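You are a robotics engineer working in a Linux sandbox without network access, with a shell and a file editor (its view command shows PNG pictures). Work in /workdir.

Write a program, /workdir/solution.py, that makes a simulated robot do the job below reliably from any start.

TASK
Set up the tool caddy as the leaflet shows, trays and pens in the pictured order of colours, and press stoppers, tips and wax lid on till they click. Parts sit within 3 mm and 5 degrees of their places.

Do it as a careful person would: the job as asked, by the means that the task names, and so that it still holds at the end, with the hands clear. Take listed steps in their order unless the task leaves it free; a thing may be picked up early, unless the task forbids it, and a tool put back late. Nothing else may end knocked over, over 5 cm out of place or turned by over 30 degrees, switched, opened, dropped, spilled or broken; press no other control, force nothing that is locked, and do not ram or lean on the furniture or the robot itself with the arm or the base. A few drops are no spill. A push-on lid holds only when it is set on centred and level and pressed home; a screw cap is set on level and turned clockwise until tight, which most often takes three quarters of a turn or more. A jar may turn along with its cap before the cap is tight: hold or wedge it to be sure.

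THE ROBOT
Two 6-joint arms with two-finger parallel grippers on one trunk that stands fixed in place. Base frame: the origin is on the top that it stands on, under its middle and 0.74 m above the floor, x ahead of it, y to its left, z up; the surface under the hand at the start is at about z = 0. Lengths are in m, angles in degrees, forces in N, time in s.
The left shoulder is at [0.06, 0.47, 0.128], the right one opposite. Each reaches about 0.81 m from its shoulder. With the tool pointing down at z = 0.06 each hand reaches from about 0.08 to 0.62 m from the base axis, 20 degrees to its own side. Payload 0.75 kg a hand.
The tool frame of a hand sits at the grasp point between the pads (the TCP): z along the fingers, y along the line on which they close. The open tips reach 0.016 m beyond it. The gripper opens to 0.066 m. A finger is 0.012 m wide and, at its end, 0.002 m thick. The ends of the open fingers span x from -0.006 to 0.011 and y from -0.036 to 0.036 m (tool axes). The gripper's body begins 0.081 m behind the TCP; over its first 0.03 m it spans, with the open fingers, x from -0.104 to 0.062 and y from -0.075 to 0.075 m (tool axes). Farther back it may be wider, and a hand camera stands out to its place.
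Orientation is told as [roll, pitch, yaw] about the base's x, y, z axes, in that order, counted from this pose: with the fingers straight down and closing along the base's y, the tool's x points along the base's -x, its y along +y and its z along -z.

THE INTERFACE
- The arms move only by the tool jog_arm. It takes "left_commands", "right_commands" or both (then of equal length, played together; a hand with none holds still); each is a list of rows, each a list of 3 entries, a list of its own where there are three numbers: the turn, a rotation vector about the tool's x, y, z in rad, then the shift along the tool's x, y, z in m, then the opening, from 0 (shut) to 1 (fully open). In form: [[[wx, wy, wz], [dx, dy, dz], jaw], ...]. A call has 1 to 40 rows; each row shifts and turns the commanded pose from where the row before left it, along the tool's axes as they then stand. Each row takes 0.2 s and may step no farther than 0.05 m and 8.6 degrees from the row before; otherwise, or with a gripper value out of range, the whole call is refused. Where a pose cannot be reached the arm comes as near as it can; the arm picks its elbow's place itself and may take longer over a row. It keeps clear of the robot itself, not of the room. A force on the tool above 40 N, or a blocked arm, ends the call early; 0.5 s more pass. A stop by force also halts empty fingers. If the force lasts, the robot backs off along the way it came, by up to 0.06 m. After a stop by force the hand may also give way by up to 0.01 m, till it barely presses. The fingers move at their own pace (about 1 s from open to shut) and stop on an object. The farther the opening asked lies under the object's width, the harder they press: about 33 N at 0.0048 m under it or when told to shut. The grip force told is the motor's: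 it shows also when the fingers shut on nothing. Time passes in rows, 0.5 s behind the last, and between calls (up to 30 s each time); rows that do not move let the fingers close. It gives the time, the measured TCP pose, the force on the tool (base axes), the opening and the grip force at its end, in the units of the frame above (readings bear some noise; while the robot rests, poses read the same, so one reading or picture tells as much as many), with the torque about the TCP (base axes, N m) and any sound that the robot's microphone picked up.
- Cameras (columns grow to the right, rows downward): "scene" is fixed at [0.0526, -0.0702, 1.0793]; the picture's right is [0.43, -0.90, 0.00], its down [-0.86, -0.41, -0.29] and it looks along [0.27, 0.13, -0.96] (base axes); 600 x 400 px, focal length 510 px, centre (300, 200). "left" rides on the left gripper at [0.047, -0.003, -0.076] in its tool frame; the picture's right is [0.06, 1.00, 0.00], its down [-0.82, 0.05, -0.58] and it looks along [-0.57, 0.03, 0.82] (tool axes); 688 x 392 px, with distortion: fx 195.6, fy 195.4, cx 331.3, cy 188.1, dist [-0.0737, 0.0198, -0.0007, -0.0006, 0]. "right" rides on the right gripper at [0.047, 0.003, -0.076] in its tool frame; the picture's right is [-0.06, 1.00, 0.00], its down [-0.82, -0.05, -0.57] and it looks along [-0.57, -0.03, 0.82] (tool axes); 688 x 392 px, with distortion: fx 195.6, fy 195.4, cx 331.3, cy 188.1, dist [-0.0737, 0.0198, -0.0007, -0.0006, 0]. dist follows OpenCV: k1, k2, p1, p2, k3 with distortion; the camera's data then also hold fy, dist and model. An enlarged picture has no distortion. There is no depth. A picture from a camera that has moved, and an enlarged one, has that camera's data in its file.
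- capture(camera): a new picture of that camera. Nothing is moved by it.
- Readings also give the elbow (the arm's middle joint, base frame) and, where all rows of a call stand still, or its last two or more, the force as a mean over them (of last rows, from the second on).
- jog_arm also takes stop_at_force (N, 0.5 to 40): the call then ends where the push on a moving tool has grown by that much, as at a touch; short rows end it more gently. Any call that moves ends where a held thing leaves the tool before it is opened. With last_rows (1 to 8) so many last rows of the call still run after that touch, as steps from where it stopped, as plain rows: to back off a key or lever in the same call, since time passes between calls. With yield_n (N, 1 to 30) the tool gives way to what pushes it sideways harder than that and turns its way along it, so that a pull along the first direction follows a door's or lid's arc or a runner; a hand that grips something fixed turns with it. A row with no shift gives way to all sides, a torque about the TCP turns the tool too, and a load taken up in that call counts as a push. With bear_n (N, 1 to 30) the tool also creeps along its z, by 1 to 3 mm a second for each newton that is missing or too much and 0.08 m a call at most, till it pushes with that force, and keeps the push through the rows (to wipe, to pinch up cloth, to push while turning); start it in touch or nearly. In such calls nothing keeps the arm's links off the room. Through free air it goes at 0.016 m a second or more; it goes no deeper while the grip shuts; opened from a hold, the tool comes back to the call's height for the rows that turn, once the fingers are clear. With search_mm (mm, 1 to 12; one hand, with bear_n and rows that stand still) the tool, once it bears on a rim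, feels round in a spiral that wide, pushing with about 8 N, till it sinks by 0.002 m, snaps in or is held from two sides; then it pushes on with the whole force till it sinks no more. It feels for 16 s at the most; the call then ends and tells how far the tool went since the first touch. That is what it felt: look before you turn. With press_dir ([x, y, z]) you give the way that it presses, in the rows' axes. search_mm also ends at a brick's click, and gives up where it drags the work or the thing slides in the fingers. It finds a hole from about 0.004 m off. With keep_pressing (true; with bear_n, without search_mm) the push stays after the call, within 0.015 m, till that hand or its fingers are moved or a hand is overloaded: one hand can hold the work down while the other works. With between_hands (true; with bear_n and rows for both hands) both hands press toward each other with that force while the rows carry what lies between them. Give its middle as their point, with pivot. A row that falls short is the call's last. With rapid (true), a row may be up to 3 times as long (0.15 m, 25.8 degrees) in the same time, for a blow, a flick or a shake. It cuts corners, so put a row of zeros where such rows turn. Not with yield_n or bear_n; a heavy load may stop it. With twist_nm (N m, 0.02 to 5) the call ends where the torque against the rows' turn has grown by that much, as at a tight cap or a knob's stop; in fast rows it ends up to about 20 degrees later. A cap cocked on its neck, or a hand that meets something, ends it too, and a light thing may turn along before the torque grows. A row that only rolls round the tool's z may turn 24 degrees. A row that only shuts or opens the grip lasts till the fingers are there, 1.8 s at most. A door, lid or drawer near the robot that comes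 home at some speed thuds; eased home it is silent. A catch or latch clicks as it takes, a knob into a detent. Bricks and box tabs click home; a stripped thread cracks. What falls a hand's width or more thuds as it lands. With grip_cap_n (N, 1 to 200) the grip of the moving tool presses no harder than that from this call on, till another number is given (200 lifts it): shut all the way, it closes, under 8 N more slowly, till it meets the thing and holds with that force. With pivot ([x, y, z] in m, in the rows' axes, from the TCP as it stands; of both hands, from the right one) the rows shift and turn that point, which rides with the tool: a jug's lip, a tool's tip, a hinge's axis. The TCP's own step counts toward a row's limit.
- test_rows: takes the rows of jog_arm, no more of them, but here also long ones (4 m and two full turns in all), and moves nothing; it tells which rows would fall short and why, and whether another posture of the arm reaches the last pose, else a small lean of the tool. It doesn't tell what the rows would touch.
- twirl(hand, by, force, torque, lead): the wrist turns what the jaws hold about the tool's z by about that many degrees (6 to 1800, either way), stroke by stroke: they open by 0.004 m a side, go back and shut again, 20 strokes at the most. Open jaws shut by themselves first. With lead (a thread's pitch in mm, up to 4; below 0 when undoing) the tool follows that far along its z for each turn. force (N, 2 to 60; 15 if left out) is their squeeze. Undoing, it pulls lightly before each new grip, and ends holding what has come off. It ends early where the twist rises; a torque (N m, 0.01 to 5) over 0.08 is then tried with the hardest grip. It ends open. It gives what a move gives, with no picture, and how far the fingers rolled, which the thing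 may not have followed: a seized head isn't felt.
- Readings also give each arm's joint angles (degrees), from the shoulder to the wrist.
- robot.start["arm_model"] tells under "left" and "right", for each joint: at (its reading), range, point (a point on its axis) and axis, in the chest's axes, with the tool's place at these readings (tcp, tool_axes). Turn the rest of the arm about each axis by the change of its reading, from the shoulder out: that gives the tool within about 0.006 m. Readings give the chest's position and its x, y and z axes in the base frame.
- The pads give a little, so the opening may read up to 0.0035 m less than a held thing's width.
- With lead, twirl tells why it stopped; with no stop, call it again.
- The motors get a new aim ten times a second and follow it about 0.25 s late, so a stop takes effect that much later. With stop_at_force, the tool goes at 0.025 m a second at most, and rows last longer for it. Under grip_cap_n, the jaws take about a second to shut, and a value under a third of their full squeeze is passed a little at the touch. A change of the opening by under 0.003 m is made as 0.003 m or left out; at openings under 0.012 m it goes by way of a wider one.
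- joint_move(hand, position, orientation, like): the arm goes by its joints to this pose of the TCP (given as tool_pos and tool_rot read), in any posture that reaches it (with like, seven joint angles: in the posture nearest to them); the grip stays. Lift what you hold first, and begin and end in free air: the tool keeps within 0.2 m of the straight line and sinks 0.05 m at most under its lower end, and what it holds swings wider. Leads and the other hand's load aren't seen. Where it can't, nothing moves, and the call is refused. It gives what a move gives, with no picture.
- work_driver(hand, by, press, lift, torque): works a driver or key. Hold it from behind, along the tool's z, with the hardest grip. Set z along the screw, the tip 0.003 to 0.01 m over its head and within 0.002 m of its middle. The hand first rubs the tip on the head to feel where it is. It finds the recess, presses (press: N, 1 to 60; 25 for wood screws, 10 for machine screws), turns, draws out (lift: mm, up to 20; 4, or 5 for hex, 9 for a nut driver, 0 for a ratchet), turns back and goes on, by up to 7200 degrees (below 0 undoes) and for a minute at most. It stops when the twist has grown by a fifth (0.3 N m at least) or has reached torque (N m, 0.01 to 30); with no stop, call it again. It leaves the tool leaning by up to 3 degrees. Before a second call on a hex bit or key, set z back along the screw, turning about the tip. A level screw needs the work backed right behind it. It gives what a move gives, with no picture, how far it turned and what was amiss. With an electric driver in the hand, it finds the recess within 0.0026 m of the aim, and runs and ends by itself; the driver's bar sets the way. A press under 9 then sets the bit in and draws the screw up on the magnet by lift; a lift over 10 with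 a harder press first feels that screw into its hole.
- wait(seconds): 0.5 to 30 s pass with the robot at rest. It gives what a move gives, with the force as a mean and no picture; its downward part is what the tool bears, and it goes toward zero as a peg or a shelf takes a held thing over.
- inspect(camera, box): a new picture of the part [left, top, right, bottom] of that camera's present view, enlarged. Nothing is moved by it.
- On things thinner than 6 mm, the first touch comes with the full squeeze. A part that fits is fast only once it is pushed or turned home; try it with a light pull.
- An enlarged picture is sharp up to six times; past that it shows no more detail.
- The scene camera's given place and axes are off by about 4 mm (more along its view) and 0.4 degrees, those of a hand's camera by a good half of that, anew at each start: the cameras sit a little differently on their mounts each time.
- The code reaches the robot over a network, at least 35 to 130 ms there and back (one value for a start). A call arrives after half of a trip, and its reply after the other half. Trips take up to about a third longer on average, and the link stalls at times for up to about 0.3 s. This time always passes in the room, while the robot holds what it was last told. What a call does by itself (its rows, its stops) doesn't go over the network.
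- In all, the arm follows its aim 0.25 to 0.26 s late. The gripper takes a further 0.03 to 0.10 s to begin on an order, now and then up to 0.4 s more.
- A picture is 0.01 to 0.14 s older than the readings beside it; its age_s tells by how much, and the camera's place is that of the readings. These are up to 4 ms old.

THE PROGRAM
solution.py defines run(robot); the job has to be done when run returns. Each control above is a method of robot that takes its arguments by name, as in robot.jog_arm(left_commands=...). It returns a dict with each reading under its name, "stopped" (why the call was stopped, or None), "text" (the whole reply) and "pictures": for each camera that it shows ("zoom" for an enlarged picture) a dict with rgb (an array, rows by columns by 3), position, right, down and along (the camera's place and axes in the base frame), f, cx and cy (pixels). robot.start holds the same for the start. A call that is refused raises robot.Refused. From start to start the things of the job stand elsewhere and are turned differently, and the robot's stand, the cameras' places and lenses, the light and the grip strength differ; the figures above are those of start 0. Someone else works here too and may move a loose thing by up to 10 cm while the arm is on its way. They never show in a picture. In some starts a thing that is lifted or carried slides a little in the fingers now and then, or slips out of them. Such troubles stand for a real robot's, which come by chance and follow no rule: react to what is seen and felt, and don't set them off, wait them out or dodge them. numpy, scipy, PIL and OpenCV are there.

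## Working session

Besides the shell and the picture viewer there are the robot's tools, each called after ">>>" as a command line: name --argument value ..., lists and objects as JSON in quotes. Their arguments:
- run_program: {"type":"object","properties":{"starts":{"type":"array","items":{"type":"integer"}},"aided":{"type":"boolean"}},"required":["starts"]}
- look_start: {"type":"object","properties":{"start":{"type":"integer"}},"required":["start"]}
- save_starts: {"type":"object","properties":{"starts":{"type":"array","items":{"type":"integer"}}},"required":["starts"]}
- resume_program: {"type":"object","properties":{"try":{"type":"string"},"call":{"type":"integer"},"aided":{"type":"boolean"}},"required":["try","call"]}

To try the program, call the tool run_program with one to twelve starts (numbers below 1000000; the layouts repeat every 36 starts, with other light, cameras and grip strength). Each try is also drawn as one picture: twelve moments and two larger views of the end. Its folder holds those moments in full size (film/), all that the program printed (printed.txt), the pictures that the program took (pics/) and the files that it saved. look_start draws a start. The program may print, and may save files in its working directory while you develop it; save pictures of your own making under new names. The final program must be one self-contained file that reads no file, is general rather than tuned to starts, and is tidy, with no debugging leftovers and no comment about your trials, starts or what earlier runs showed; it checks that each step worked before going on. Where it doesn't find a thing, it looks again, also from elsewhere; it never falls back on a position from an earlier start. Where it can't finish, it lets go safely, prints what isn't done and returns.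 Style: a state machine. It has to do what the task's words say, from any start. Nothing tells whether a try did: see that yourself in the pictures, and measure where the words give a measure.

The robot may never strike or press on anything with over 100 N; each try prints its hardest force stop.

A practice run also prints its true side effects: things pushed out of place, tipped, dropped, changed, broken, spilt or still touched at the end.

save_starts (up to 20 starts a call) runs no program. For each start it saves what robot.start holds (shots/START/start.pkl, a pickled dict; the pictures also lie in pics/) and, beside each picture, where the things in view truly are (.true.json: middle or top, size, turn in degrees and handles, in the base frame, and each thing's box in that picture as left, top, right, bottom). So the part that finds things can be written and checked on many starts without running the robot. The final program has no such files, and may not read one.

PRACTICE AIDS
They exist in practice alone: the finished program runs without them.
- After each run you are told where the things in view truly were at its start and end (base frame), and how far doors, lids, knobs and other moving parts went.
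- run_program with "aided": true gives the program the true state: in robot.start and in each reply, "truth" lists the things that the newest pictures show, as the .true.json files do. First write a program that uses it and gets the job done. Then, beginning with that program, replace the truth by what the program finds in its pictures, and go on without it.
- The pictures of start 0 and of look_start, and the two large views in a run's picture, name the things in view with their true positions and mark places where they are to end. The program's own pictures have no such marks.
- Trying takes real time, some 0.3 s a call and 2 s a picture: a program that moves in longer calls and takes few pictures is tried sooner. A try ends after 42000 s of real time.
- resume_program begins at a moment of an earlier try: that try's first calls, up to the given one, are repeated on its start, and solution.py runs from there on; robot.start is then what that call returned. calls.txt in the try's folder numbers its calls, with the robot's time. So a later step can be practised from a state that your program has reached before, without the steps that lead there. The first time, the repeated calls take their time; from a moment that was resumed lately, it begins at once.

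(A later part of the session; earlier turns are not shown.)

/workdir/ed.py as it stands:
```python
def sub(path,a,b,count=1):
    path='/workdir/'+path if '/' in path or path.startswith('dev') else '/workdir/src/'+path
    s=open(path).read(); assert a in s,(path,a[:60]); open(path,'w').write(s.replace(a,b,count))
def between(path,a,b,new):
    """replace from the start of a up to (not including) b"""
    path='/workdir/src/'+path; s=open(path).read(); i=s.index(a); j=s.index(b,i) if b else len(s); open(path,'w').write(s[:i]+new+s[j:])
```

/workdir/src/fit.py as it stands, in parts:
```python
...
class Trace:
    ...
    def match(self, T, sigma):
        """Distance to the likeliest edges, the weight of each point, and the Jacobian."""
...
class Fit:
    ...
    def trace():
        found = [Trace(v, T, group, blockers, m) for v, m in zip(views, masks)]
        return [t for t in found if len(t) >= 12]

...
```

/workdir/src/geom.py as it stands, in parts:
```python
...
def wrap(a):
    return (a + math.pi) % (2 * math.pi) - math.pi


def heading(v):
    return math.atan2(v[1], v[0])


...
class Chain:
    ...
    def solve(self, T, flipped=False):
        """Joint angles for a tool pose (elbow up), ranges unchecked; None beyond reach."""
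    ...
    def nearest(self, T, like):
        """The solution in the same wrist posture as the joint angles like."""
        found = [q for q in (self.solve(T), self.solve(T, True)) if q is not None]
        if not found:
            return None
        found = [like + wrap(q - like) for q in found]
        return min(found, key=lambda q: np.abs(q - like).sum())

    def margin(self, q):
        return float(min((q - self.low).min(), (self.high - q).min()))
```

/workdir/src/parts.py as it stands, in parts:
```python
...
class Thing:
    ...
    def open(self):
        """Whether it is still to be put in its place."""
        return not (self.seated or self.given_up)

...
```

```bash
cd /workdir; cat src/geom.py; sed -n 1,330p src/sight.py
```

```text
import itertools
import math

import cv2
import numpy as np
from tracing import *

# ---------------------------------------------------------------- geometry

RAD = math.pi / 180
X, Y, Z = np.eye(3)
TOOL_DOWN = np.diag([-1.0, 1.0, -1.0])


def unit(v):
    v = np.asarray(v, float)
    return v / (np.linalg.norm(v) + 1e-12)


def rot(w):
    """Rotation matrix of a rotation vector."""
    return cv2.Rodrigues(np.asarray(w, float).reshape(3, 1))[0]


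def rotvec(R):
    return cv2.Rodrigues(np.ascontiguousarray(R[:3, :3], float))[0].ravel()


def rx(a):
    c, s = math.cos(a), math.sin(a)
    return np.array([[1, 0, 0], [0, c, -s], [0, s, c]])


def ry(a):
    c, s = math.cos(a), math.sin(a)
    return np.array([[c, 0, s], [0, 1, 0], [-s, 0, c]])


def rz(a):
    c, s = math.cos(a), math.sin(a)
    return np.array([[c, -s, 0], [s, c, 0], [0, 0, 1]])


def pose(R=None, p=None):
    T = np.eye(4)
    if R is not None:
        T[:3, :3] = R
    if p is not None:
        T[:3, 3] = p
    return T


def inv(T):
    R = T[:3, :3].T
    return pose(R, -R @ T[:3, 3])


def apply(T, P):
    return np.asarray(P, float) @ T[:3, :3].T + T[:3, 3]


def shifted(T, d):
    """The pose moved by d in the base frame."""
    return pose(T[:3, :3], T[:3, 3] + np.asarray(d, float))


def gap(A, B):
    """Distance (m) and angle (rad) between two poses."""
    return (float(np.linalg.norm(A[:3, 3] - B[:3, 3])),
            float(np.linalg.norm(rotvec(A[:3, :3].T @ B[:3, :3]))))


def blend(A, B, s):
    w = rotvec(A[:3, :3].T @ B[:3, :3])
    return pose(A[:3, :3] @ rot(w * s), A[:3, 3] + s * (B[:3, 3] - A[:3, 3]))


def wrap(a):
    return (a + math.pi) % (2 * math.pi) - math.pi


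def heading(v):
    return math.atan2(v[1], v[0])


def from_rpy(rpy):
    r, p, y = np.asarray(rpy, float) * RAD
    return rz(y) @ ry(p) @ rx(r) @ TOOL_DOWN


def to_rpy(R):
    M = R[:3, :3] @ TOOL_DOWN
    return [math.atan2(M[2, 1], M[2, 2]) / RAD,
            -math.asin(max(-1.0, min(1.0, M[2, 0]))) / RAD,
            math.atan2(M[1, 0], M[0, 0]) / RAD]


# -------------------------------------------------------------- kinematics

class Chain:
    """Kinematics of one arm: six joints with a spherical wrist."""

    UPPER_BEND = math.atan2(0.06, 0.3)
    FLANGE = np.array([[0.0, 0, 1], [0, 1, 0], [-1, 0, 0]])
    USED = [0, 1, 3, 4, 5, 6]

    def __init__(self, model, chest):
        points = np.array(model["point"])
        self.side = 1.0 if model["axis"][0][2] > 0 else -1.0
        self.shoulder = points[1] + np.asarray(chest)
        self.upper = float(np.linalg.norm(points[3] - points[1]))
        self.fore = float(np.linalg.norm(points[5] - points[3]))
        self.hand = float(np.linalg.norm(np.array(model["tcp"]) - points[5]))
        self.low, self.high = (np.array(model["range"])[self.USED] * RAD).T

    def frames(self, q):
        """Joint axes, a point on each, and the pose of the tool."""
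        s = self.side
        R1 = rz(s * q[0])
        lean = q[1] + self.UPPER_BEND
        elbow = self.shoulder + self.upper * (R1 @ [math.sin(lean), 0, math.cos(lean)])
        R3 = R1 @ ry(q[1] + q[2] - math.pi / 2)
        wrist = elbow + self.fore * R3[:, 0]
        R4 = R3 @ rx(s * q[3])
        R6 = R4 @ ry(q[4]) @ rx(s * q[5])
        axes = np.array([s * Z, R1[:, 1], R1[:, 1], s * R3[:, 0], R4[:, 1], s * R6[:, 0]])
        points = np.array([self.shoulder, self.shoulder, elbow, wrist, wrist, wrist])
        return axes, points, pose(R6 @ self.FLANGE, wrist + self.hand * R6[:, 0])

    def forward(self, q):
        return self.frames(q)[2]

    def jacobian(self, q):
        """Rows: the tool's shift, then its turn, both in base axes."""
        axes, points, T = self.frames(q)
        return np.vstack([np.cross(axes, T[:3, 3] - points).T, axes.T])

    def solve(self, T, flipped=False):
        """Joint angles for a tool pose (elbow up), ranges unchecked; None beyond reach."""
        d = T[:3, 3] - self.hand * T[:3, 2] - self.shoulder
        a, b, c = self.upper, self.fore, math.sqrt(d @ d)
        if not abs(a - b) + 0.02 < c < a + b:
            return None
        turn = math.atan2(d[1], d[0])
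        lean = (math.atan2(math.hypot(d[0], d[1]), d[2])
                - math.acos((a * a + c * c - b * b) / (2 * a * c)))
        q2 = lean - self.UPPER_BEND
        q3 = math.pi - math.acos((a * a + b * b - c * c) / (2 * a * b)) + self.UPPER_BEND
        M = (rz(turn) @ ry(q2 + q3 - math.pi / 2)).T @ T[:3, :3] @ self.FLANGE.T
        k = -1.0 if flipped else 1.0
        q5 = k * math.acos(max(-1.0, min(1.0, M[0, 0])))
        q4 = math.atan2(k * M[1, 0], -k * M[2, 0])
        q6 = math.atan2(k * M[0, 1], k * M[0, 2])
        s = self.side
        return np.array([s * turn, q2, q3, s * q4, q5, s * q6])

    def nearest(self, T, like):
        """The solution in the same wrist posture as the joint angles like."""
        found = [q for q in (self.solve(T), self.solve(T, True)) if q is not None]
        if not found:
            return None
        found = [like + wrap(q - like) for q in found]
        return min(found, key=lambda q: np.abs(q - like).sum())

    def margin(self, q):
        return float(min((q - self.low).min(), (self.high - q).min()))
from arm import *

# ------------------------------------------------------------------- seeing

# Hue (degrees), the spread allowed in it, and the least saturation, with the table taken as grey.
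COLOURS = {"pink": (-33, 15, 0.25), "wax": (-13, 13, 0.4), "red": (-1, 12, 0.5), "orange": (25, 11, 0.66),
           "wood": (28, 13, 0.3), "yellow": (53, 12, 0.5), "green": (130, 28, 0.3), "teal": (180, 22, 0.3),
           "blue": (227, 20, 0.35), "purple": (270, 22, 0.35)}


def ramp(x, middle, width):
    return np.clip(0.5 + (x - middle) / width, 0, 1)


def hsv(image):
    return cv2.split(cv2.cvtColor(np.ascontiguousarray(image, np.float32), cv2.COLOR_RGB2HSV))


def hue_gap(hue, colour):
    return np.abs((hue - COLOURS[colour][0] + 180) % 360 - 180)


def background(value, size):
    """The brightness with everything bright that is narrower than size pixels taken out."""
    shrink = max(1.0, size / 15)
    small = cv2.resize(value, None, fx=1 / shrink, fy=1 / shrink, interpolation=cv2.INTER_AREA)
    disc = cv2.getStructuringElement(cv2.MORPH_ELLIPSE, (int(size / shrink) | 1,) * 2)
    return cv2.resize(cv2.morphologyEx(small, cv2.MORPH_OPEN, disc), value.shape[::-1]) + 0.02


def likeness(image, colour):
    """How much each pixel of a balanced image looks like a colour, from 0 to 1."""
    hue, saturation, value = hsv(image)
    _, span, least = COLOURS[colour]
    return ramp(-hue_gap(hue, colour), -span, 6) * ramp(saturation, least, 0.1) * ramp(value, 0.16, 0.08)


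def colour_masks(image, colour, widths):
    """Masks of the pixels of a colour; white is what is brighter than its background over these widths."""
    if colour != "white":
        return [likeness(image, colour) > 0.5]
    _, saturation, value = hsv(image)
    lifts = [value / background(value, width) * (saturation < 0.24) * (value > 0.4) for width in widths]
    return [lift > least for lift in lifts for least in (1.14, 1.35)]


def table_grey(views):
    """The table's colour in one camera: the commonest in its views of the table."""
    pixels = np.vstack([v.rgb[::8, ::8].reshape(-1, 3) for v in views]).astype(np.float32) + 1
    pixels = pixels[pixels.sum(1) > 0.6 * np.median(pixels.sum(1))]
    cast = np.log(pixels[:, [0, 2]] / pixels[:, 1:2])
    middle = np.median(cast, 0)
    for radius in (0.2, 0.15, 0.1, 0.1, 0.07):
        near = np.linalg.norm(cast - middle, axis=1) < radius
        middle = cast[near].mean(0)
    return (np.exp([middle[0], 0, middle[1]]) * np.median(pixels[near, 1])).astype(np.float32)


def balanced(view):
    """The view's colours as shares of the table's."""
    if "balanced" not in view.cache:
        view.cache["balanced"] = cv2.GaussianBlur(view.rgb.astype(np.float32), (0, 0), 0.8) / view.arm.grey
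    return view.cache["balanced"]


def finger_mask(view):
    """The pixels that the hand's own fingers cover."""
    if "fingers" not in view.cache:
        tool = view.pose @ inv(view.arm.mount)
        heights = np.r_[FINGER[:-1, 0], -0.06, -0.08]
        view.cache["fingers"] = cover(view, [apply(tool, finger_corners(view.opening, side, heights[k:k + 2]))
                                             for side in (-1, 1) for k in range(4)], 6)
    return view.cache["fingers"]


def flatten(views, plane, shape, cell, masks=None):
    """The views laid on a plane (x along columns, y along rows): balanced colours and what is seen."""
    columns, rows = (np.arange(n, dtype=np.float32) * cell for n in shape[::-1])
    image, best = np.zeros(shape + (3,), np.float32), np.zeros(shape, np.float32)
    for view, mask in zip(views, masks or [finger_mask(v) for v in views]):
        M = inv(view.pose) @ plane
        H = np.array([[view.f, 0, view.centre[0]], [0, view.f, view.centre[1]], [0, 0, 1]]) @ M[:3, [0, 1, 3]]
        warp = lambda a, how: cv2.warpPerspective(a, H * [cell, cell, 1], shape[::-1], flags=how | cv2.WARP_INVERSE_MAP)
        free = np.pad(1 - mask[1:-1, 1:-1], 1)
        ex, ey, ez = inv(M)[:3, 3]
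        ahead = M[2, 0] * columns + M[2, 1] * rows[:, None] + M[2, 3] > 0.02
        steep = ez ** 2 / ((columns - ex) ** 2 + (rows[:, None] - ey) ** 2 + ez ** 2) * ahead * warp(free, cv2.INTER_NEAREST)
        better = steep > best
        if better.any():
            image[better], best[better] = warp(balanced(view), cv2.INTER_LINEAR)[better], steep[better]
    return image, best > 0.08


def caddy_guesses(views, low, high, count=3):
    """Poses of the caddy-sized wooden rectangles that the views show between two corners, best first."""
    cell, size = 0.005, 76
    plane = pose(None, [low[0] - size * cell / 2, low[1] - size * cell / 2, 0.018])
    shape = tuple((np.subtract(high, low)[::-1] / cell).astype(int) + size)
    image, seen = flatten(views, plane, shape, cell)
    wood = (2 * likeness(image, "wood") - 1).astype(np.float32) * seen
    x, y = np.meshgrid(*[(np.arange(size) - size / 2 + 0.5) * cell] * 2)
    angles = np.arange(0, 180, 4) * RAD
    scores = []
    for a in angles:
        beyond = np.maximum(np.abs(x * math.cos(a) + y * math.sin(a)) - CADDY.half[0],
                            np.abs(y * math.cos(a) - x * math.sin(a)) - CADDY.half[1])
        stencil = np.where(beyond < 0, 1.0, -1.0 * (beyond < 0.03)).astype(np.float32)
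        scores.append(cv2.matchTemplate(wood, stencil, cv2.TM_CCORR) / np.abs(stencil).sum())
    score, turn = np.max(scores, 0), np.argmax(scores, 0)
    found = []
    for _ in range(count):
        _, best, _, (column, row) = cv2.minMaxLoc(score)
        place = np.r_[np.add(low, (np.array([column, row]) - 0.5) * cell), 0]
        found.append((best, pose(rz(angles[turn[row, column]]), place)))
        cv2.circle(score, (column, row), 24, -1, -1)
    return found


def fit_caddy(view, group, guess, doubt, mask):
    """The caddy's pose as one view shows it, from a guess that may be off by doubt (m)."""
    loose = spread(0.03, 6)
    fit = fit_pose([view], group, guess, loose, min(doubt, 0.012), masks=[mask], slide=doubt)
    return fit_pose([view], group, fit.T, loose, 0.004, masks=[mask])


def seek_caddy(view, group, near, mask):
    """The best fit of the caddy anywhere within 0.12 m of a pose."""
    guess = caddy_guesses([view], near[:2, 3] - 0.12, near[:2, 3] + 0.12, 1)[0][1]
    guess = guess @ pose(rz(math.pi * (guess[:3, 0] @ near[:3, 0] < 0)))
    best = Fit(guess)
    for turn in (0, 180, 5, 185, -5, 175):
        best = max(best, fit_caddy(view, group, guess @ pose(rz(turn * RAD)), 0.025, mask), key=lambda f: f.score)
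        if best.score > 0.8:
            break
    return best


class Calibration:
    """Finds the arms' errors, and the caddy's place, from the caddy's pose in their cameras."""

    def __init__(self, arms):
        self.arms, self.sightings, self.places = arms, [], []

    def begin(self, T):
        """Starts a new place of the caddy."""
        self.places.append(self.standing(T))

    @staticmethod
    def standing(T):
        return pose(rz(heading(T[:3, 0])), T[:3, 3] * [1, 1, 0])

    @property
    def caddy(self):
        return self.places[-1]

    def moved(self, view, fit):
        """Whether a fit shows the caddy farther from its place than the arm's errors explain."""
        known = sum(s[0] is view.arm for s in self.sightings)
        return gap(fit.T, self.caddy)[0] > (0.07, 0.04, 0.02, 0.012)[min(known, 3)]

    def add(self, view, fit):
        doubt = np.linalg.inv(fit.information + spread(0.03, 6))
        self.sightings.append((view.arm, view.q, inv(view.pose) @ fit.T, doubt, len(self.places) - 1))
        for _ in range(3 if len(self.sightings) < 12 else 1):
            self.improve()

    def improve(self):
        size = len(Arm.SPREAD)
        prior = 1 / np.r_[Arm.SPREAD, Arm.SPREAD, np.full(3 * len(self.places), 1.0)] ** 2
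        H = np.diag(prior)
        g = -prior * np.r_[self.arms[0].errors, self.arms[1].errors, np.zeros(3 * len(self.places))]
        for arm, q, seen, doubt, number in self.sightings:
            caddy, camera = self.places[number], arm.camera(q)
            axes, points, _ = arm.chain.frames(q + arm.zeros)
            turns = np.vstack([np.eye(3), axes @ arm.stand[:3, :3].T, camera[:3, :3].T])
            about = np.vstack([[apply(arm.stand, arm.chain.shoulder)] * 3, apply(arm.stand, points), [camera[:3, 3]] * 3])
            swing = np.c_[np.cross(turns, caddy[:3, 3] - about), turns]
            motions = np.vstack([np.eye(3, 6), swing[:9], np.c_[camera[:3, :3].T, np.zeros((3, 3))], swing[9:]])
            into = np.kron(np.eye(2), caddy[:3, :3].T)
            J = np.zeros((6, len(g)))
            first = size * self.arms.index(arm)
            J[:, first:first + size] = into @ motions.T
            J[:, 2 * size + 3 * number:][:, :3] = -into[:, [0, 1, 5]]
            joints = J[:, first + 6:first + 12]
            miss = offset_of(caddy, camera @ seen)
            W = np.linalg.inv(doubt + joints @ joints.T * (0.04 * RAD) ** 2)
            W /= 1 + (miss @ W @ miss / 30 if len(self.sightings) > 8 else 0)
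            H += J.T @ W @ J
            g -= J.T @ W @ miss
        step = np.linalg.solve(H, g)
        for k, arm in enumerate(self.arms):
            arm.calibrate(arm.errors + step[k * size:(k + 1) * size])
        self.places = [shifted(T @ pose(rz(turn)), [x, y, 0])
                       for T, (x, y, turn) in zip(self.places, step[2 * size:].reshape(-1, 3))]


# -------------------------------------------------------------- the leaflet

# The leaflet's frame lies in the middle of its lower edge: x to the reader's right, y up the sheet.
SHEET = np.array([0.42, 0.297])
SHEET_LEAN = rz(-90 * RAD) @ rx(60 * RAD)
# Printed areas, in mm from the top left corner, with their darkness.
INK = [(0.5, [(12, 6), (187, 6), (187, 26), (12, 26)]), (1.0, [(14, 90), (32, 56), (104, 80), (88, 112)]),
       (0.6, [(114, 88), (132, 58), (204, 80), (186, 112)]), (0.5, [(214, 88), (232, 58), (304, 80), (286, 112)]),
       (0.4, [(311, 64), (382, 92), (372, 117), (311, 117)]), (0.4, [(10, 162), (81, 182), (74, 203), (10, 203)]),
       (0.5, [(125, 181), (136, 162), (193, 176), (182, 201)]), (0.5, [(226, 181), (236, 162), (291, 176), (280, 201)]),
       (1.0, [(64, 265), (80, 237), (154, 258), (139, 286)]), (1.0, [(254, 220), (362, 220), (362, 286), (254, 286)])]
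TRAYS_DRAWN = [[(u, v) for u in range(c - 5, c + 6) for v in range(254, 276, 2)] for c in (268, 294, 320, 346)]
PENS_DRAWN = [[(u + j, v + k) for j in range(-4, 5) for k in range(-4, 5)]
              for u, v in ((90, 225), (106, 230), (122, 235))]


def on_sheet(uv):
    return level((np.asarray(uv, float) * MM - [SHEET[0] / 2, SHEET[1]]) * [1, -1], 0)


def sheet_picture(views, T, cell, border):
    """The views laid on the leaflet's plane, the right way up, with a border (mm) round the sheet."""
    plane = T @ pose(rx(math.pi), on_sheet([-np.asarray(border)])[0])
    shape = tuple(((SHEET + 2 * MM * np.asarray(border)) / cell).astype(int)[::-1])
    return flatten(views, plane, shape, cell)


def ink_contrast(image, seen, cell):
    """Darkness against the surroundings, so that shadows don't count."""
    seen = seen.astype(np.float32)
    dark = -np.log(image.mean(2) + 0.05) * seen
    blur = lambda a: cv2.GaussianBlur(a, (0, 0), 0.03 / cell)
    return np.clip(dark - blur(dark) / (blur(seen) + 1e-3), -0.4, 0.6) * seen


def ink_stencil(cell):
    fine = np.zeros((297, 420), np.float32)
    for darkness, corners in INK:
        cv2.fillConvexPoly(fine, np.array(corners), darkness)
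    stencil = cv2.resize(fine, None, fx=MM / cell, fy=MM / cell, interpolation=cv2.INTER_AREA)
    return stencil - cv2.GaussianBlur(stencil, (0, 0), 0.03 / cell)


def match_sheet(views, T, cell, border):
    """Slides the leaflet's print over the plane of T: the correlation and the pose at the best place."""
    stencil = ink_stencil(cell)
    contrast = ink_contrast(*sheet_picture(views, T, cell, border), cell)
    power = cv2.matchTemplate(contrast ** 2, np.ones_like(stencil), cv2.TM_CCORR) + 0.004 * stencil.size
    _, score, _, place = cv2.minMaxLoc(cv2.matchTemplate(contrast, stencil, cv2.TM_CCORR) / np.sqrt(power))
    slide = np.array(place) * cell - np.asarray(border) * MM
    return score / np.linalg.norm(stencil), T @ pose(None, [slide[0], -slide[1], 0])


def find_leaflet(views):
    """The leaflet's pose and how well its print matches."""
    standing = lambda x, y, turn: pose(rz(turn) @ SHEET_LEAN, [x, y, 0.004])
    tries = [match_sheet(views, standing(x, 0.05, turn * RAD), 0.006, (550, 12))
             for x in np.arange(0.3, 0.72, 0.03) for turn in range(-24, 25, 8)]
    score, T = max(tries, key=lambda t: t[0])
    for step, turn in ((0.016, 4), (0.008, 2), (0.004, 1)):
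        x, y, now = T[0, 3], T[1, 3], heading(-T[:3, 2])
        tries = [match_sheet(views, standing(x + i * step, y, now + j * turn * RAD), 0.003, (30, 3))
                 for i in (-1, 0, 1) for j in (-1, 0, 1)]
        score, T = max(tries, key=lambda t: t[0])
    return T, score


def find_wall(views, masks, behind, middle):
    """The x of the wall's foot: where the table's colour ends, somewhere beyond behind; None if it doesn't show."""
    cell = 0.003
    image, seen = flatten(views, pose(None, [behind, middle - 0.6, 0]), (400, 70), cell, masks)
    tint = (image[..., 0] - image[..., 2]) / (image.sum(2) + 0.05)
    steps = (np.clip(np.abs(tint[:, 4:] - tint[:, :-4]), 0, 0.04) * (seen[:, 4:] & seen[:, :-4])).sum(0)
    trace("wall", steps.max(), np.median(steps), 1000 * (behind + (steps.argmax() + 2) * cell))
    return behind + (steps.argmax() + 2) * cell if steps.max() > 0.5 + 2 * np.median(steps) else None


def read_order(view, leaflet, kind, drawn):
    """The colours in which one view shows a row of drawn parts, and the least certainty among them."""
    T = match_sheet([view], leaflet, 0.002, (12, 12))[1]
    image, seen = sheet_picture([view], T, MM, (0, 0))
    if not all(seen[int(v), int(u)] for spots in drawn for u, v in spots):
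        return None, 0.0
    image = image / np.percentile(image[seen], 70, axis=0)
    hue, saturation, _ = (a[0] for a in hsv([[sample(image, np.array(spots)).mean(0) for spots in drawn]]))
    table = {colour: ramp(-saturation, -0.18, 0.1) if colour == "white" else
             ramp(-hue_gap(hue, colour), -35, 30) * ramp(saturation, 0.03, 0.04) for colour in kind.colours}
    order = max(itertools.permutations(kind.colours), key=lambda o: sum(table[c][k] for k, c in enumerate(o)))
    return list(order), min(table[c][k] for k, c in enumerate(order))


# ---------------------------------------------------------- finding a part

def outline(view, kind, T):
    return cv2.convexHull(view.project(apply(T, kind.face)).astype(np.float32))[:, 0]


def patches(view, kind, colour, mask):
    """The patches of a part's colour in a view: a window's corner, the patch and the free pixels in it, and its centre."""
    scale = view.pixels_per_m(view.on_level([view.width / 2, view.height / 2], 0))
    (a, b, c), boxes = np.sort(2 * kind.half), []
    for pixels in colour_masks(balanced(view), colour, (0.01 * scale, 1.6 * b * scale)):
        joined = cv2.morphologyEx((pixels & (mask == 0)).astype(np.uint8), cv2.MORPH_CLOSE, np.ones((int(0.004 * scale) | 1,) * 2, np.uint8))
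        for contour in cv2.findContours(joined, cv2.RETR_EXTERNAL, cv2.CHAIN_APPROX_SIMPLE)[0]:
            hull = cv2.convexHull(contour)[:, 0]
            box = np.array([hull.min(0), hull.max(0)])
            size = view.pixels_per_m(view.on_level(box.mean(0), a / 2))
            if (0.2 * a * b < cv2.contourArea(hull) / size ** 2 < 2.5 * b * c and size > 500
                    and all(np.abs(box - other).max() > 0.1 * b * size for other in boxes)):
                boxes.append(box)
                low, high = np.maximum(box[0] - int(0.6 * c * size), 0), box[1] + int(0.6 * c * size)
                free = mask[low[1]:high[1], low[0]:high[0]] == 0
                yield low, cv2.fillConvexPoly(np.zeros(free.shape, np.uint8), hull - low, 1) * free, free, box.mean(0)


def overlap(view, kind, T, low, patch, free):
    """Slides a part's outline over a patch: the share that they have in common, and the pose there."""
    corners = outline(view, kind, T)
    shrink = min(1.0, 40 / np.ptp(corners, axis=0).max())
    origin = corners.min(0) - 1 / shrink
    stencil = np.zeros(tuple((np.ptp(corners, axis=0) * shrink + 3).astype(int)[::-1]), np.uint8)
    cv2.fillConvexPoly(stencil, np.round((corners - origin) * shrink * 16).astype(np.int32), 1, shift=4)
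    stencil = stencil.astype(np.float32)
    small = lambda a: np.pad(cv2.resize(a.astype(np.float32), None, fx=shrink, fy=shrink, interpolation=cv2.INTER_AREA), 22)
    patch, free = small(patch), small(free)
    common = cv2.matchTemplate(patch, stencil, cv2.TM_CCORR)
    shown = cv2.matchTemplate(free, stencil, cv2.TM_CCORR)
    share = common / (patch.sum() + 0.7 * shown + 0.3 * stencil.sum() - common)
    _, best, _, place = cv2.minMaxLoc(share)
    middle = apply(T, kind.face.mean(0))
    moved = view.on_level(view.project(middle) + (np.array(place) - 22) / shrink + low - origin, middle[2])
    return best, shifted(T, moved - middle)
```

```bash
cd /workdir; sed -n 358,410p src/sight.py; sed -n 1,14p src/look.py; tail -3 src/world.py; cat stub.py; grep -n "trace" src/*.py | grep -v "^src/tracing\|^src/fit" | grep -vE ":[ ]*trace(_fit|_view|_sound|_move|_call)?\(" ; grep -n "trace" src/fit.py | grep -E ":[ ]*trace"
```

```text
def outline_guesses(view, kind, rest, patch):
    """The poses in one way of resting whose outlines cover a patch best, each with the share covered."""
    (R, floor, headings), (*window, centre) = rest, patch
    middle = view.on_level(centre, apply(kind.resting(R, np.zeros(3), floor), kind.middle)[2])
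    tries = [overlap(view, kind, kind.resting(rz(a * RAD) @ R, middle, floor), *window) for a in headings]
    found = []
    for share, T in sorted(tries, key=lambda t: -t[0]):
        if share > 0.45 and len(found) < 4 and all(gap(kind.nearest(T, other), other)[1] > 25 * RAD for _, other in found):
            about = pose(None, apply(T, kind.middle))
            for turn in (4, -4, 2, -2) if kind.half.max() > 0.03 else ():
                turned = about @ pose(rz(turn * RAD)) @ inv(about) @ T
                share, T = max((share, T), overlap(view, kind, turned, *window), key=lambda t: t[0])
            found.append((share, T))
    return found


def judged(view, kind, fit, share, mask):
    """The best of a fit and its twins, with a merit of up to 2.3 and its lead over the next best way to lie."""
    twins = [fit] + [fit_resting(view, kind, fit.T @ twin, 0.002, mask) for twin in kind.twins]
    fit = max(twins, key=lambda f: f.score)
    others = [f.score for f in twins if gap(kind.nearest(f.T, fit.T), fit.T)[1] > 40 * RAD]
    fit.lead = fit.score - max(others, default=0)
    fit.merit = fit.score + share + 0.3 * on_its_ground(view, kind, fit.T)
    return fit


def sightings(view, kind, colour, mask, rests, near=None, within=0.13):
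    """Fits of a part to the patches of its colour; the usual way of resting is favoured."""
    found = []
    for patch in patches(view, kind, colour, mask):
        if near is not None and np.linalg.norm((view.on_level(patch[-1], near[2]) - near)[:2]) > within:
            continue
        guesses = [(share, T, 0.1 * (rest is kind.rests[0])) for rest in rests for share, T in outline_guesses(view, kind, rest, patch)]
        if kind is PEN:
            guesses = [(share, T, 0.1) for share, T, _ in guesses if on_its_ground(view, kind, T) > 0.4]
        most = max((share for share, _, _ in guesses), default=0)
        fits = [(fit_resting(view, kind, T, 0.003, mask), share, usual) for share, T, usual in guesses if share > most - 0.15 - usual]
        if fits:
            fit, share, usual = max(fits, key=lambda f: f[0].score + 0.5 * f[1] + f[2])
            found.append(judged(view, kind, fit, share + usual - 0.1, mask))
    return found
from plan import *

# ------------------------------------------------------------ looking about

SWEEP = [(0.2, 0.06), (0.27, 0.25), (0.38, 0.43), (0.45, 0.61)]
LANES = [(0.33, -0.25), (0.52, -0.42), (0.17, -0.12), (0.42, -0.33)]
FAIR_FIT, GOOD_FIT, GOOD_MERIT = 0.52, 0.62, 1.55


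class Lookout:
    """Takes the hand cameras where they can see, and keeps the world up to date."""

    def __init__(self, world):
        self.world, self.arms = world, world.arms
        there = (seen & (saturation > 0.33) & (value > 0.2)).astype(np.uint8)
        there = cv2.morphologyEx(there, cv2.MORPH_OPEN, np.ones((3, 3), np.uint8))
        self.clutter = cv2.distanceTransform(1 - there, cv2.DIST_L2, 5) * MAP_CELL
import sys; sys.path.insert(0,'/workdir')
from devrun import run
src/look.py:237:        if sum(map(len, fit.traces)) < 30:
src/parts.py:103:        return min(self.alike(T), key=lambda A: -np.trace(A[:3, :3].T @ other[:3, :3]))
src/plan.py:108:        like = lambda g, arm, R: g.arm is arm and np.trace(R.T @ (T @ g.G)[:3, :3]) > 1 + 2 * math.cos(20 * RAD)
304:    traces = trace()
313:        traces = trace()
317:            traces = trace()
```

```bash
cd /workdir; cat > e1.py <<'EOF'
from ed import *
between('geom.py','    def nearest(self, T, like):','    def margin(self, q):','')
between('geom.py','def wrap(a):','def heading(v):','')
sub('geom.py','def solve(self, T, flipped=False):','def solve(self, T):')
sub('geom.py','''        k = -1.0 if flipped else 1.0
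        q5 = k * math.acos(max(-1.0, min(1.0, M[0, 0])))
        q4 = math.atan2(k * M[1, 0], -k * M[2, 0])
        q6 = math.atan2(k * M[0, 1], k * M[0, 2])
''','''        q5 = math.acos(max(-1.0, min(1.0, M[0, 0])))
        q4 = math.atan2(M[1, 0], -M[2, 0])
        q6 = math.atan2(M[0, 1], M[0, 2])
''')
EOF
grep -n "chain.nearest\|flipped\|solve(.*True" src/*.py; python e1.py
cat > build.py <<'EOF'
import re,sys
HEAD='''"""Sets up the tool caddy as its leaflet shows.

The hand cameras find the caddy, the leaflet and the parts by fitting models of their edges, and the
caddy also serves to calibrate both arms. A state machine (Job) then takes the parts in the leaflet's
order: trays, stoppers, wax pot, lid, pens, tips. It measures each hold and each seat before a part goes
in, presses till it hears the click, looks at the result, and after a setback looks again and goes on.

Lengths are in m and angles in rad unless marked; poses are 4 x 4 matrices in the base frame.
"""
'''
out=[]
for name in 'geom fit parts arm sight world plan look job'.split():
    lines=[l for l in open(f'src/{name}.py').read().split('\n') if not re.match(r'from \w+ import \*',l) and not re.match(r'\s*trace(_fit|_view|_sound|_move|_call)?\(',l)]
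    out.append('\n'.join(lines).strip('\n'))
text=HEAD+'\n\n\n'.join(out)+'\n'
compile(text,'solution.py','exec')
open(sys.argv[1] if len(sys.argv)>1 else 'solution.py','w').write(text)
print(len(text.split('\n')),'lines;',sum(len(l)>120 for l in text.split('\n')),'over 120')
EOF
python build.py built.py; python -m pyflakes built.py; python -m pycodestyle --version; python -m black --version; python - <<'EOF'
import ast,re
s=open('/workdir/built.py').read(); t=ast.parse(s)
names=set()
for n in ast.walk(t):
    if isinstance(n,(ast.FunctionDef,ast.ClassDef)): names.add(n.name)
    if isinstance(n,ast.Attribute) and isinstance(n.ctx,ast.Store): names.add(n.attr)
    if isinstance(n,ast.Name) and isinstance(n.ctx,ast.Store): names.add(n.id)
loads={n.id for n in ast.walk(t) if isinstance(n,ast.Name) and isinstance(n.ctx,ast.Load)}|{n.attr for n in ast.walk(t) if isinstance(n,ast.Attribute) and isinstance(n.ctx,ast.Load)}
print('never read:',sorted(names-loads))
top=[n.name for n in t.body if isinstance(n,(ast.FunctionDef,ast.ClassDef))]+[x.id for n in t.body if isinstance(n,ast.Assign) for g in n.targets for x in ast.walk(g) if isinstance(x,ast.Name)]
print('dups',[n for n in set(top) if top.count(n)>1])
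EOF
```

```text
src/geom.py:138:    def solve(self, T, flipped=False):
src/geom.py:150:        k = -1.0 if flipped else 1.0
src/geom.py:159:        found = [q for q in (self.solve(T), self.solve(T, True)) if q is not None]
2461 lines; 36 over 120
never read: ['_', '__init__', '__len__', 'source']
dups []
python3.13: No module named pyflakes
python3.13: No module named pycodestyle
python3.13: No module named black
```

```bash
cd /workdir; for f in geom fit parts arm sight world plan look job; do awk -v f=$f 'length>120 && $0 !~ /^ *trace(_fit)?\(/ {print f":"NR": "$0}' src/$f.py; done; grep -n "source" src/*.py
```

```text
parts:61:     return shape.turned(np.array([(2.85, 104), (2.85, 109.5), (2.2, 111.2), (1, 112)]) * MM, weights=[0, -3, -3, -3], sides=3)
arm:183:         """Moves until a point of the tool is where pose T has it, within tolerance sideways and twice that in height."""
sight:87:         steep = ez ** 2 / ((columns - ex) ** 2 + (rows[:, None] - ey) ** 2 + ez ** 2) * ahead * warp(free, cv2.INTER_NEAREST)
sight:176:             about = np.vstack([[apply(arm.stand, arm.chain.shoulder)] * 3, apply(arm.stand, points), [camera[:3, 3]] * 3])
sight:295:     """The patches of a part's colour in a view: a window's corner, the patch and the free pixels in it, and its centre."""
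sight:299:         joined = cv2.morphologyEx((pixels & (mask == 0)).astype(np.uint8), cv2.MORPH_CLOSE, np.ones((int(0.004 * scale) | 1,) * 2, np.uint8))
sight:320:     small = lambda a: np.pad(cv2.resize(a.astype(np.float32), None, fx=shrink, fy=shrink, interpolation=cv2.INTER_AREA), 22)
sight:336:         fit = max(fit, fit_pose([view], kind.group, fit.T, prior, 0.001, blockers, [mask], 0.004), key=lambda f: f.score)
sight:349:     """How well what is seen round a part agrees with its height, from 0 to 1: bare table, or the wood of the pens' rest."""
sight:351:         beside = [apply(T, z * Z) + side * unit(np.cross(T[:3, 2], Z)) for z in np.linspace(0.02, 0.085, 12) for side in (-0.012, 0.012)]
sight:367:         if share > 0.45 and len(found) < 4 and all(gap(kind.nearest(T, other), other)[1] > 25 * RAD for _, other in found):
sight:392:         guesses = [(share, T, 0.1 * (rest is kind.rests[0])) for rest in rests for share, T in outline_guesses(view, kind, rest, patch)]
sight:396:         fits = [(fit_resting(view, kind, T, 0.003, mask), share, usual) for share, T, usual in guesses if share > most - 0.15 - usual]
world:41:     return np.vstack([fingers, HAND_BODY]), np.r_[0.0008 + 0.07 * (0.0153 - fingers[:, 2]), np.full(len(HAND_BODY), 0.008)]
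world:65:             boxes += [block(pose(rz(turn * RAD), foot), [-0.1, -0.042, 0], [0.1, 0.042, 0.015]) for turn in (0, 45, 90, 135)]
world:73:         sheets = [pose(SHEET_LEAN, [self.wall - before, self.middle + side, 0]) for before, side in ((0.23, -0.9), (0.38, 0.97))]
world:103:         near = [b for b, (middle, span) in zip(boxes, spans) if (middle + span > low).all() and (middle - span < high).all()]
world:179:         while (q := arm.solve(shifted(tool, -0.002 * Z), 0)) is not None and self.room(arm, q, boxes, arm.width, load) > -0.002:
world:202:             stops = a + (b - a) * np.sort(self.random.random((2, 1)), 0) + self.random.normal([0, -0.3, 0, 0, 0, 0], 0.35, (2, 6))
world:212:         lines = points + np.linspace(0.012, 0.4, 50)[:, None, None] * (eye - points) / np.linalg.norm(eye - points, axis=1, keepdims=True)
plan:79:         self.later = {arm: world.obstacles(arm, [thing] + self.before) + [t.block(world.place_of(t)) for t in self.before]
plan:114:         roomy = (g for _, g in self.reachable() if self.approach(g, self.thing.T, SPARES[0] + 0.006, self.later, 1.7) is not None)
look:54:         found = [caddy_guesses([v for v in views if v.arm is arm], (0.05, -0.5), (0.65, 0.6), 1)[0] for arm in self.arms]
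look:70:             apart = np.linalg.norm((np.array(options)[:, None] - (known + chosen or [arm.q])) * [2, 2, 1, 1, 1, 0.5], axis=2).min(1)
look:97:         fit = fit_pose([view], world.assembly(), level_pose, prior, doubt + 0.002, view.held + list(others), [finger_mask(view)])
look:166:                     taken = any(t.kind is kind and t.T is not None and np.linalg.norm(fit.middle - t.middle) < 0.02 for t in world.things)
look:222:         for enough, turns, slides in ((0.85, (0, -12, 12, -25, 25), (0, 0.008)), (GOOD_FIT, range(-70, 71, 10), (0.006, 0.016))):
look:224:                 best = max((fit_from(turned, 0.004, 6, slide) for turned in turns for slide in slides), key=lambda f: f.score)
look:235:         fit = fit_pose([view], host.kind.group, host.T, prior, 0.003, self.world.bodies([host]) + view.held, [finger_mask(view)])
look:247:         fits = [fit_pose([view], thing.kind.group, thing.T @ pose(rz(turn * RAD)), prior, 0.003, self.world.bodies([thing]), [finger_mask(view)])
look:257:             arm = self.watch(thing.middle + 0.02 * Z, 0.16, (30, 45) if thing.kind is TIP else (45, 60), [thing], used=used)
look:280:             arm = self.watch(apply(world.caddy, [0, 0, 0.06]), 0.28, (30, 45), world.things, facing=-world.caddy[:3, 1], used=used)
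job:83:             self.thing = next((t for t in left[1:] if t.T is not None and not t.moves and Planner(self.world, t).walled_in()), self.thing)
job:178:         if gap(arm.tool(), self.over_seat())[1] > 6 * RAD or not Planner(world, thing).enters(self.present_grasp(), self.aim()):
job:292:         self.grasp, self.target, self.to_seat = Planner(self.world, thing).choose([(0.0, self.present_grasp())], may_seat)
job:355:         print("Nothing is done." if not self.world.things else "Not done: " + ", ".join(left) if left else "The caddy is set up.")
src/fit.py:211:        self.P, self.D, self.weight, self.source = rows[:, :3], rows[:, 3:6], rows[:, 6], rows[:, 7:]
```

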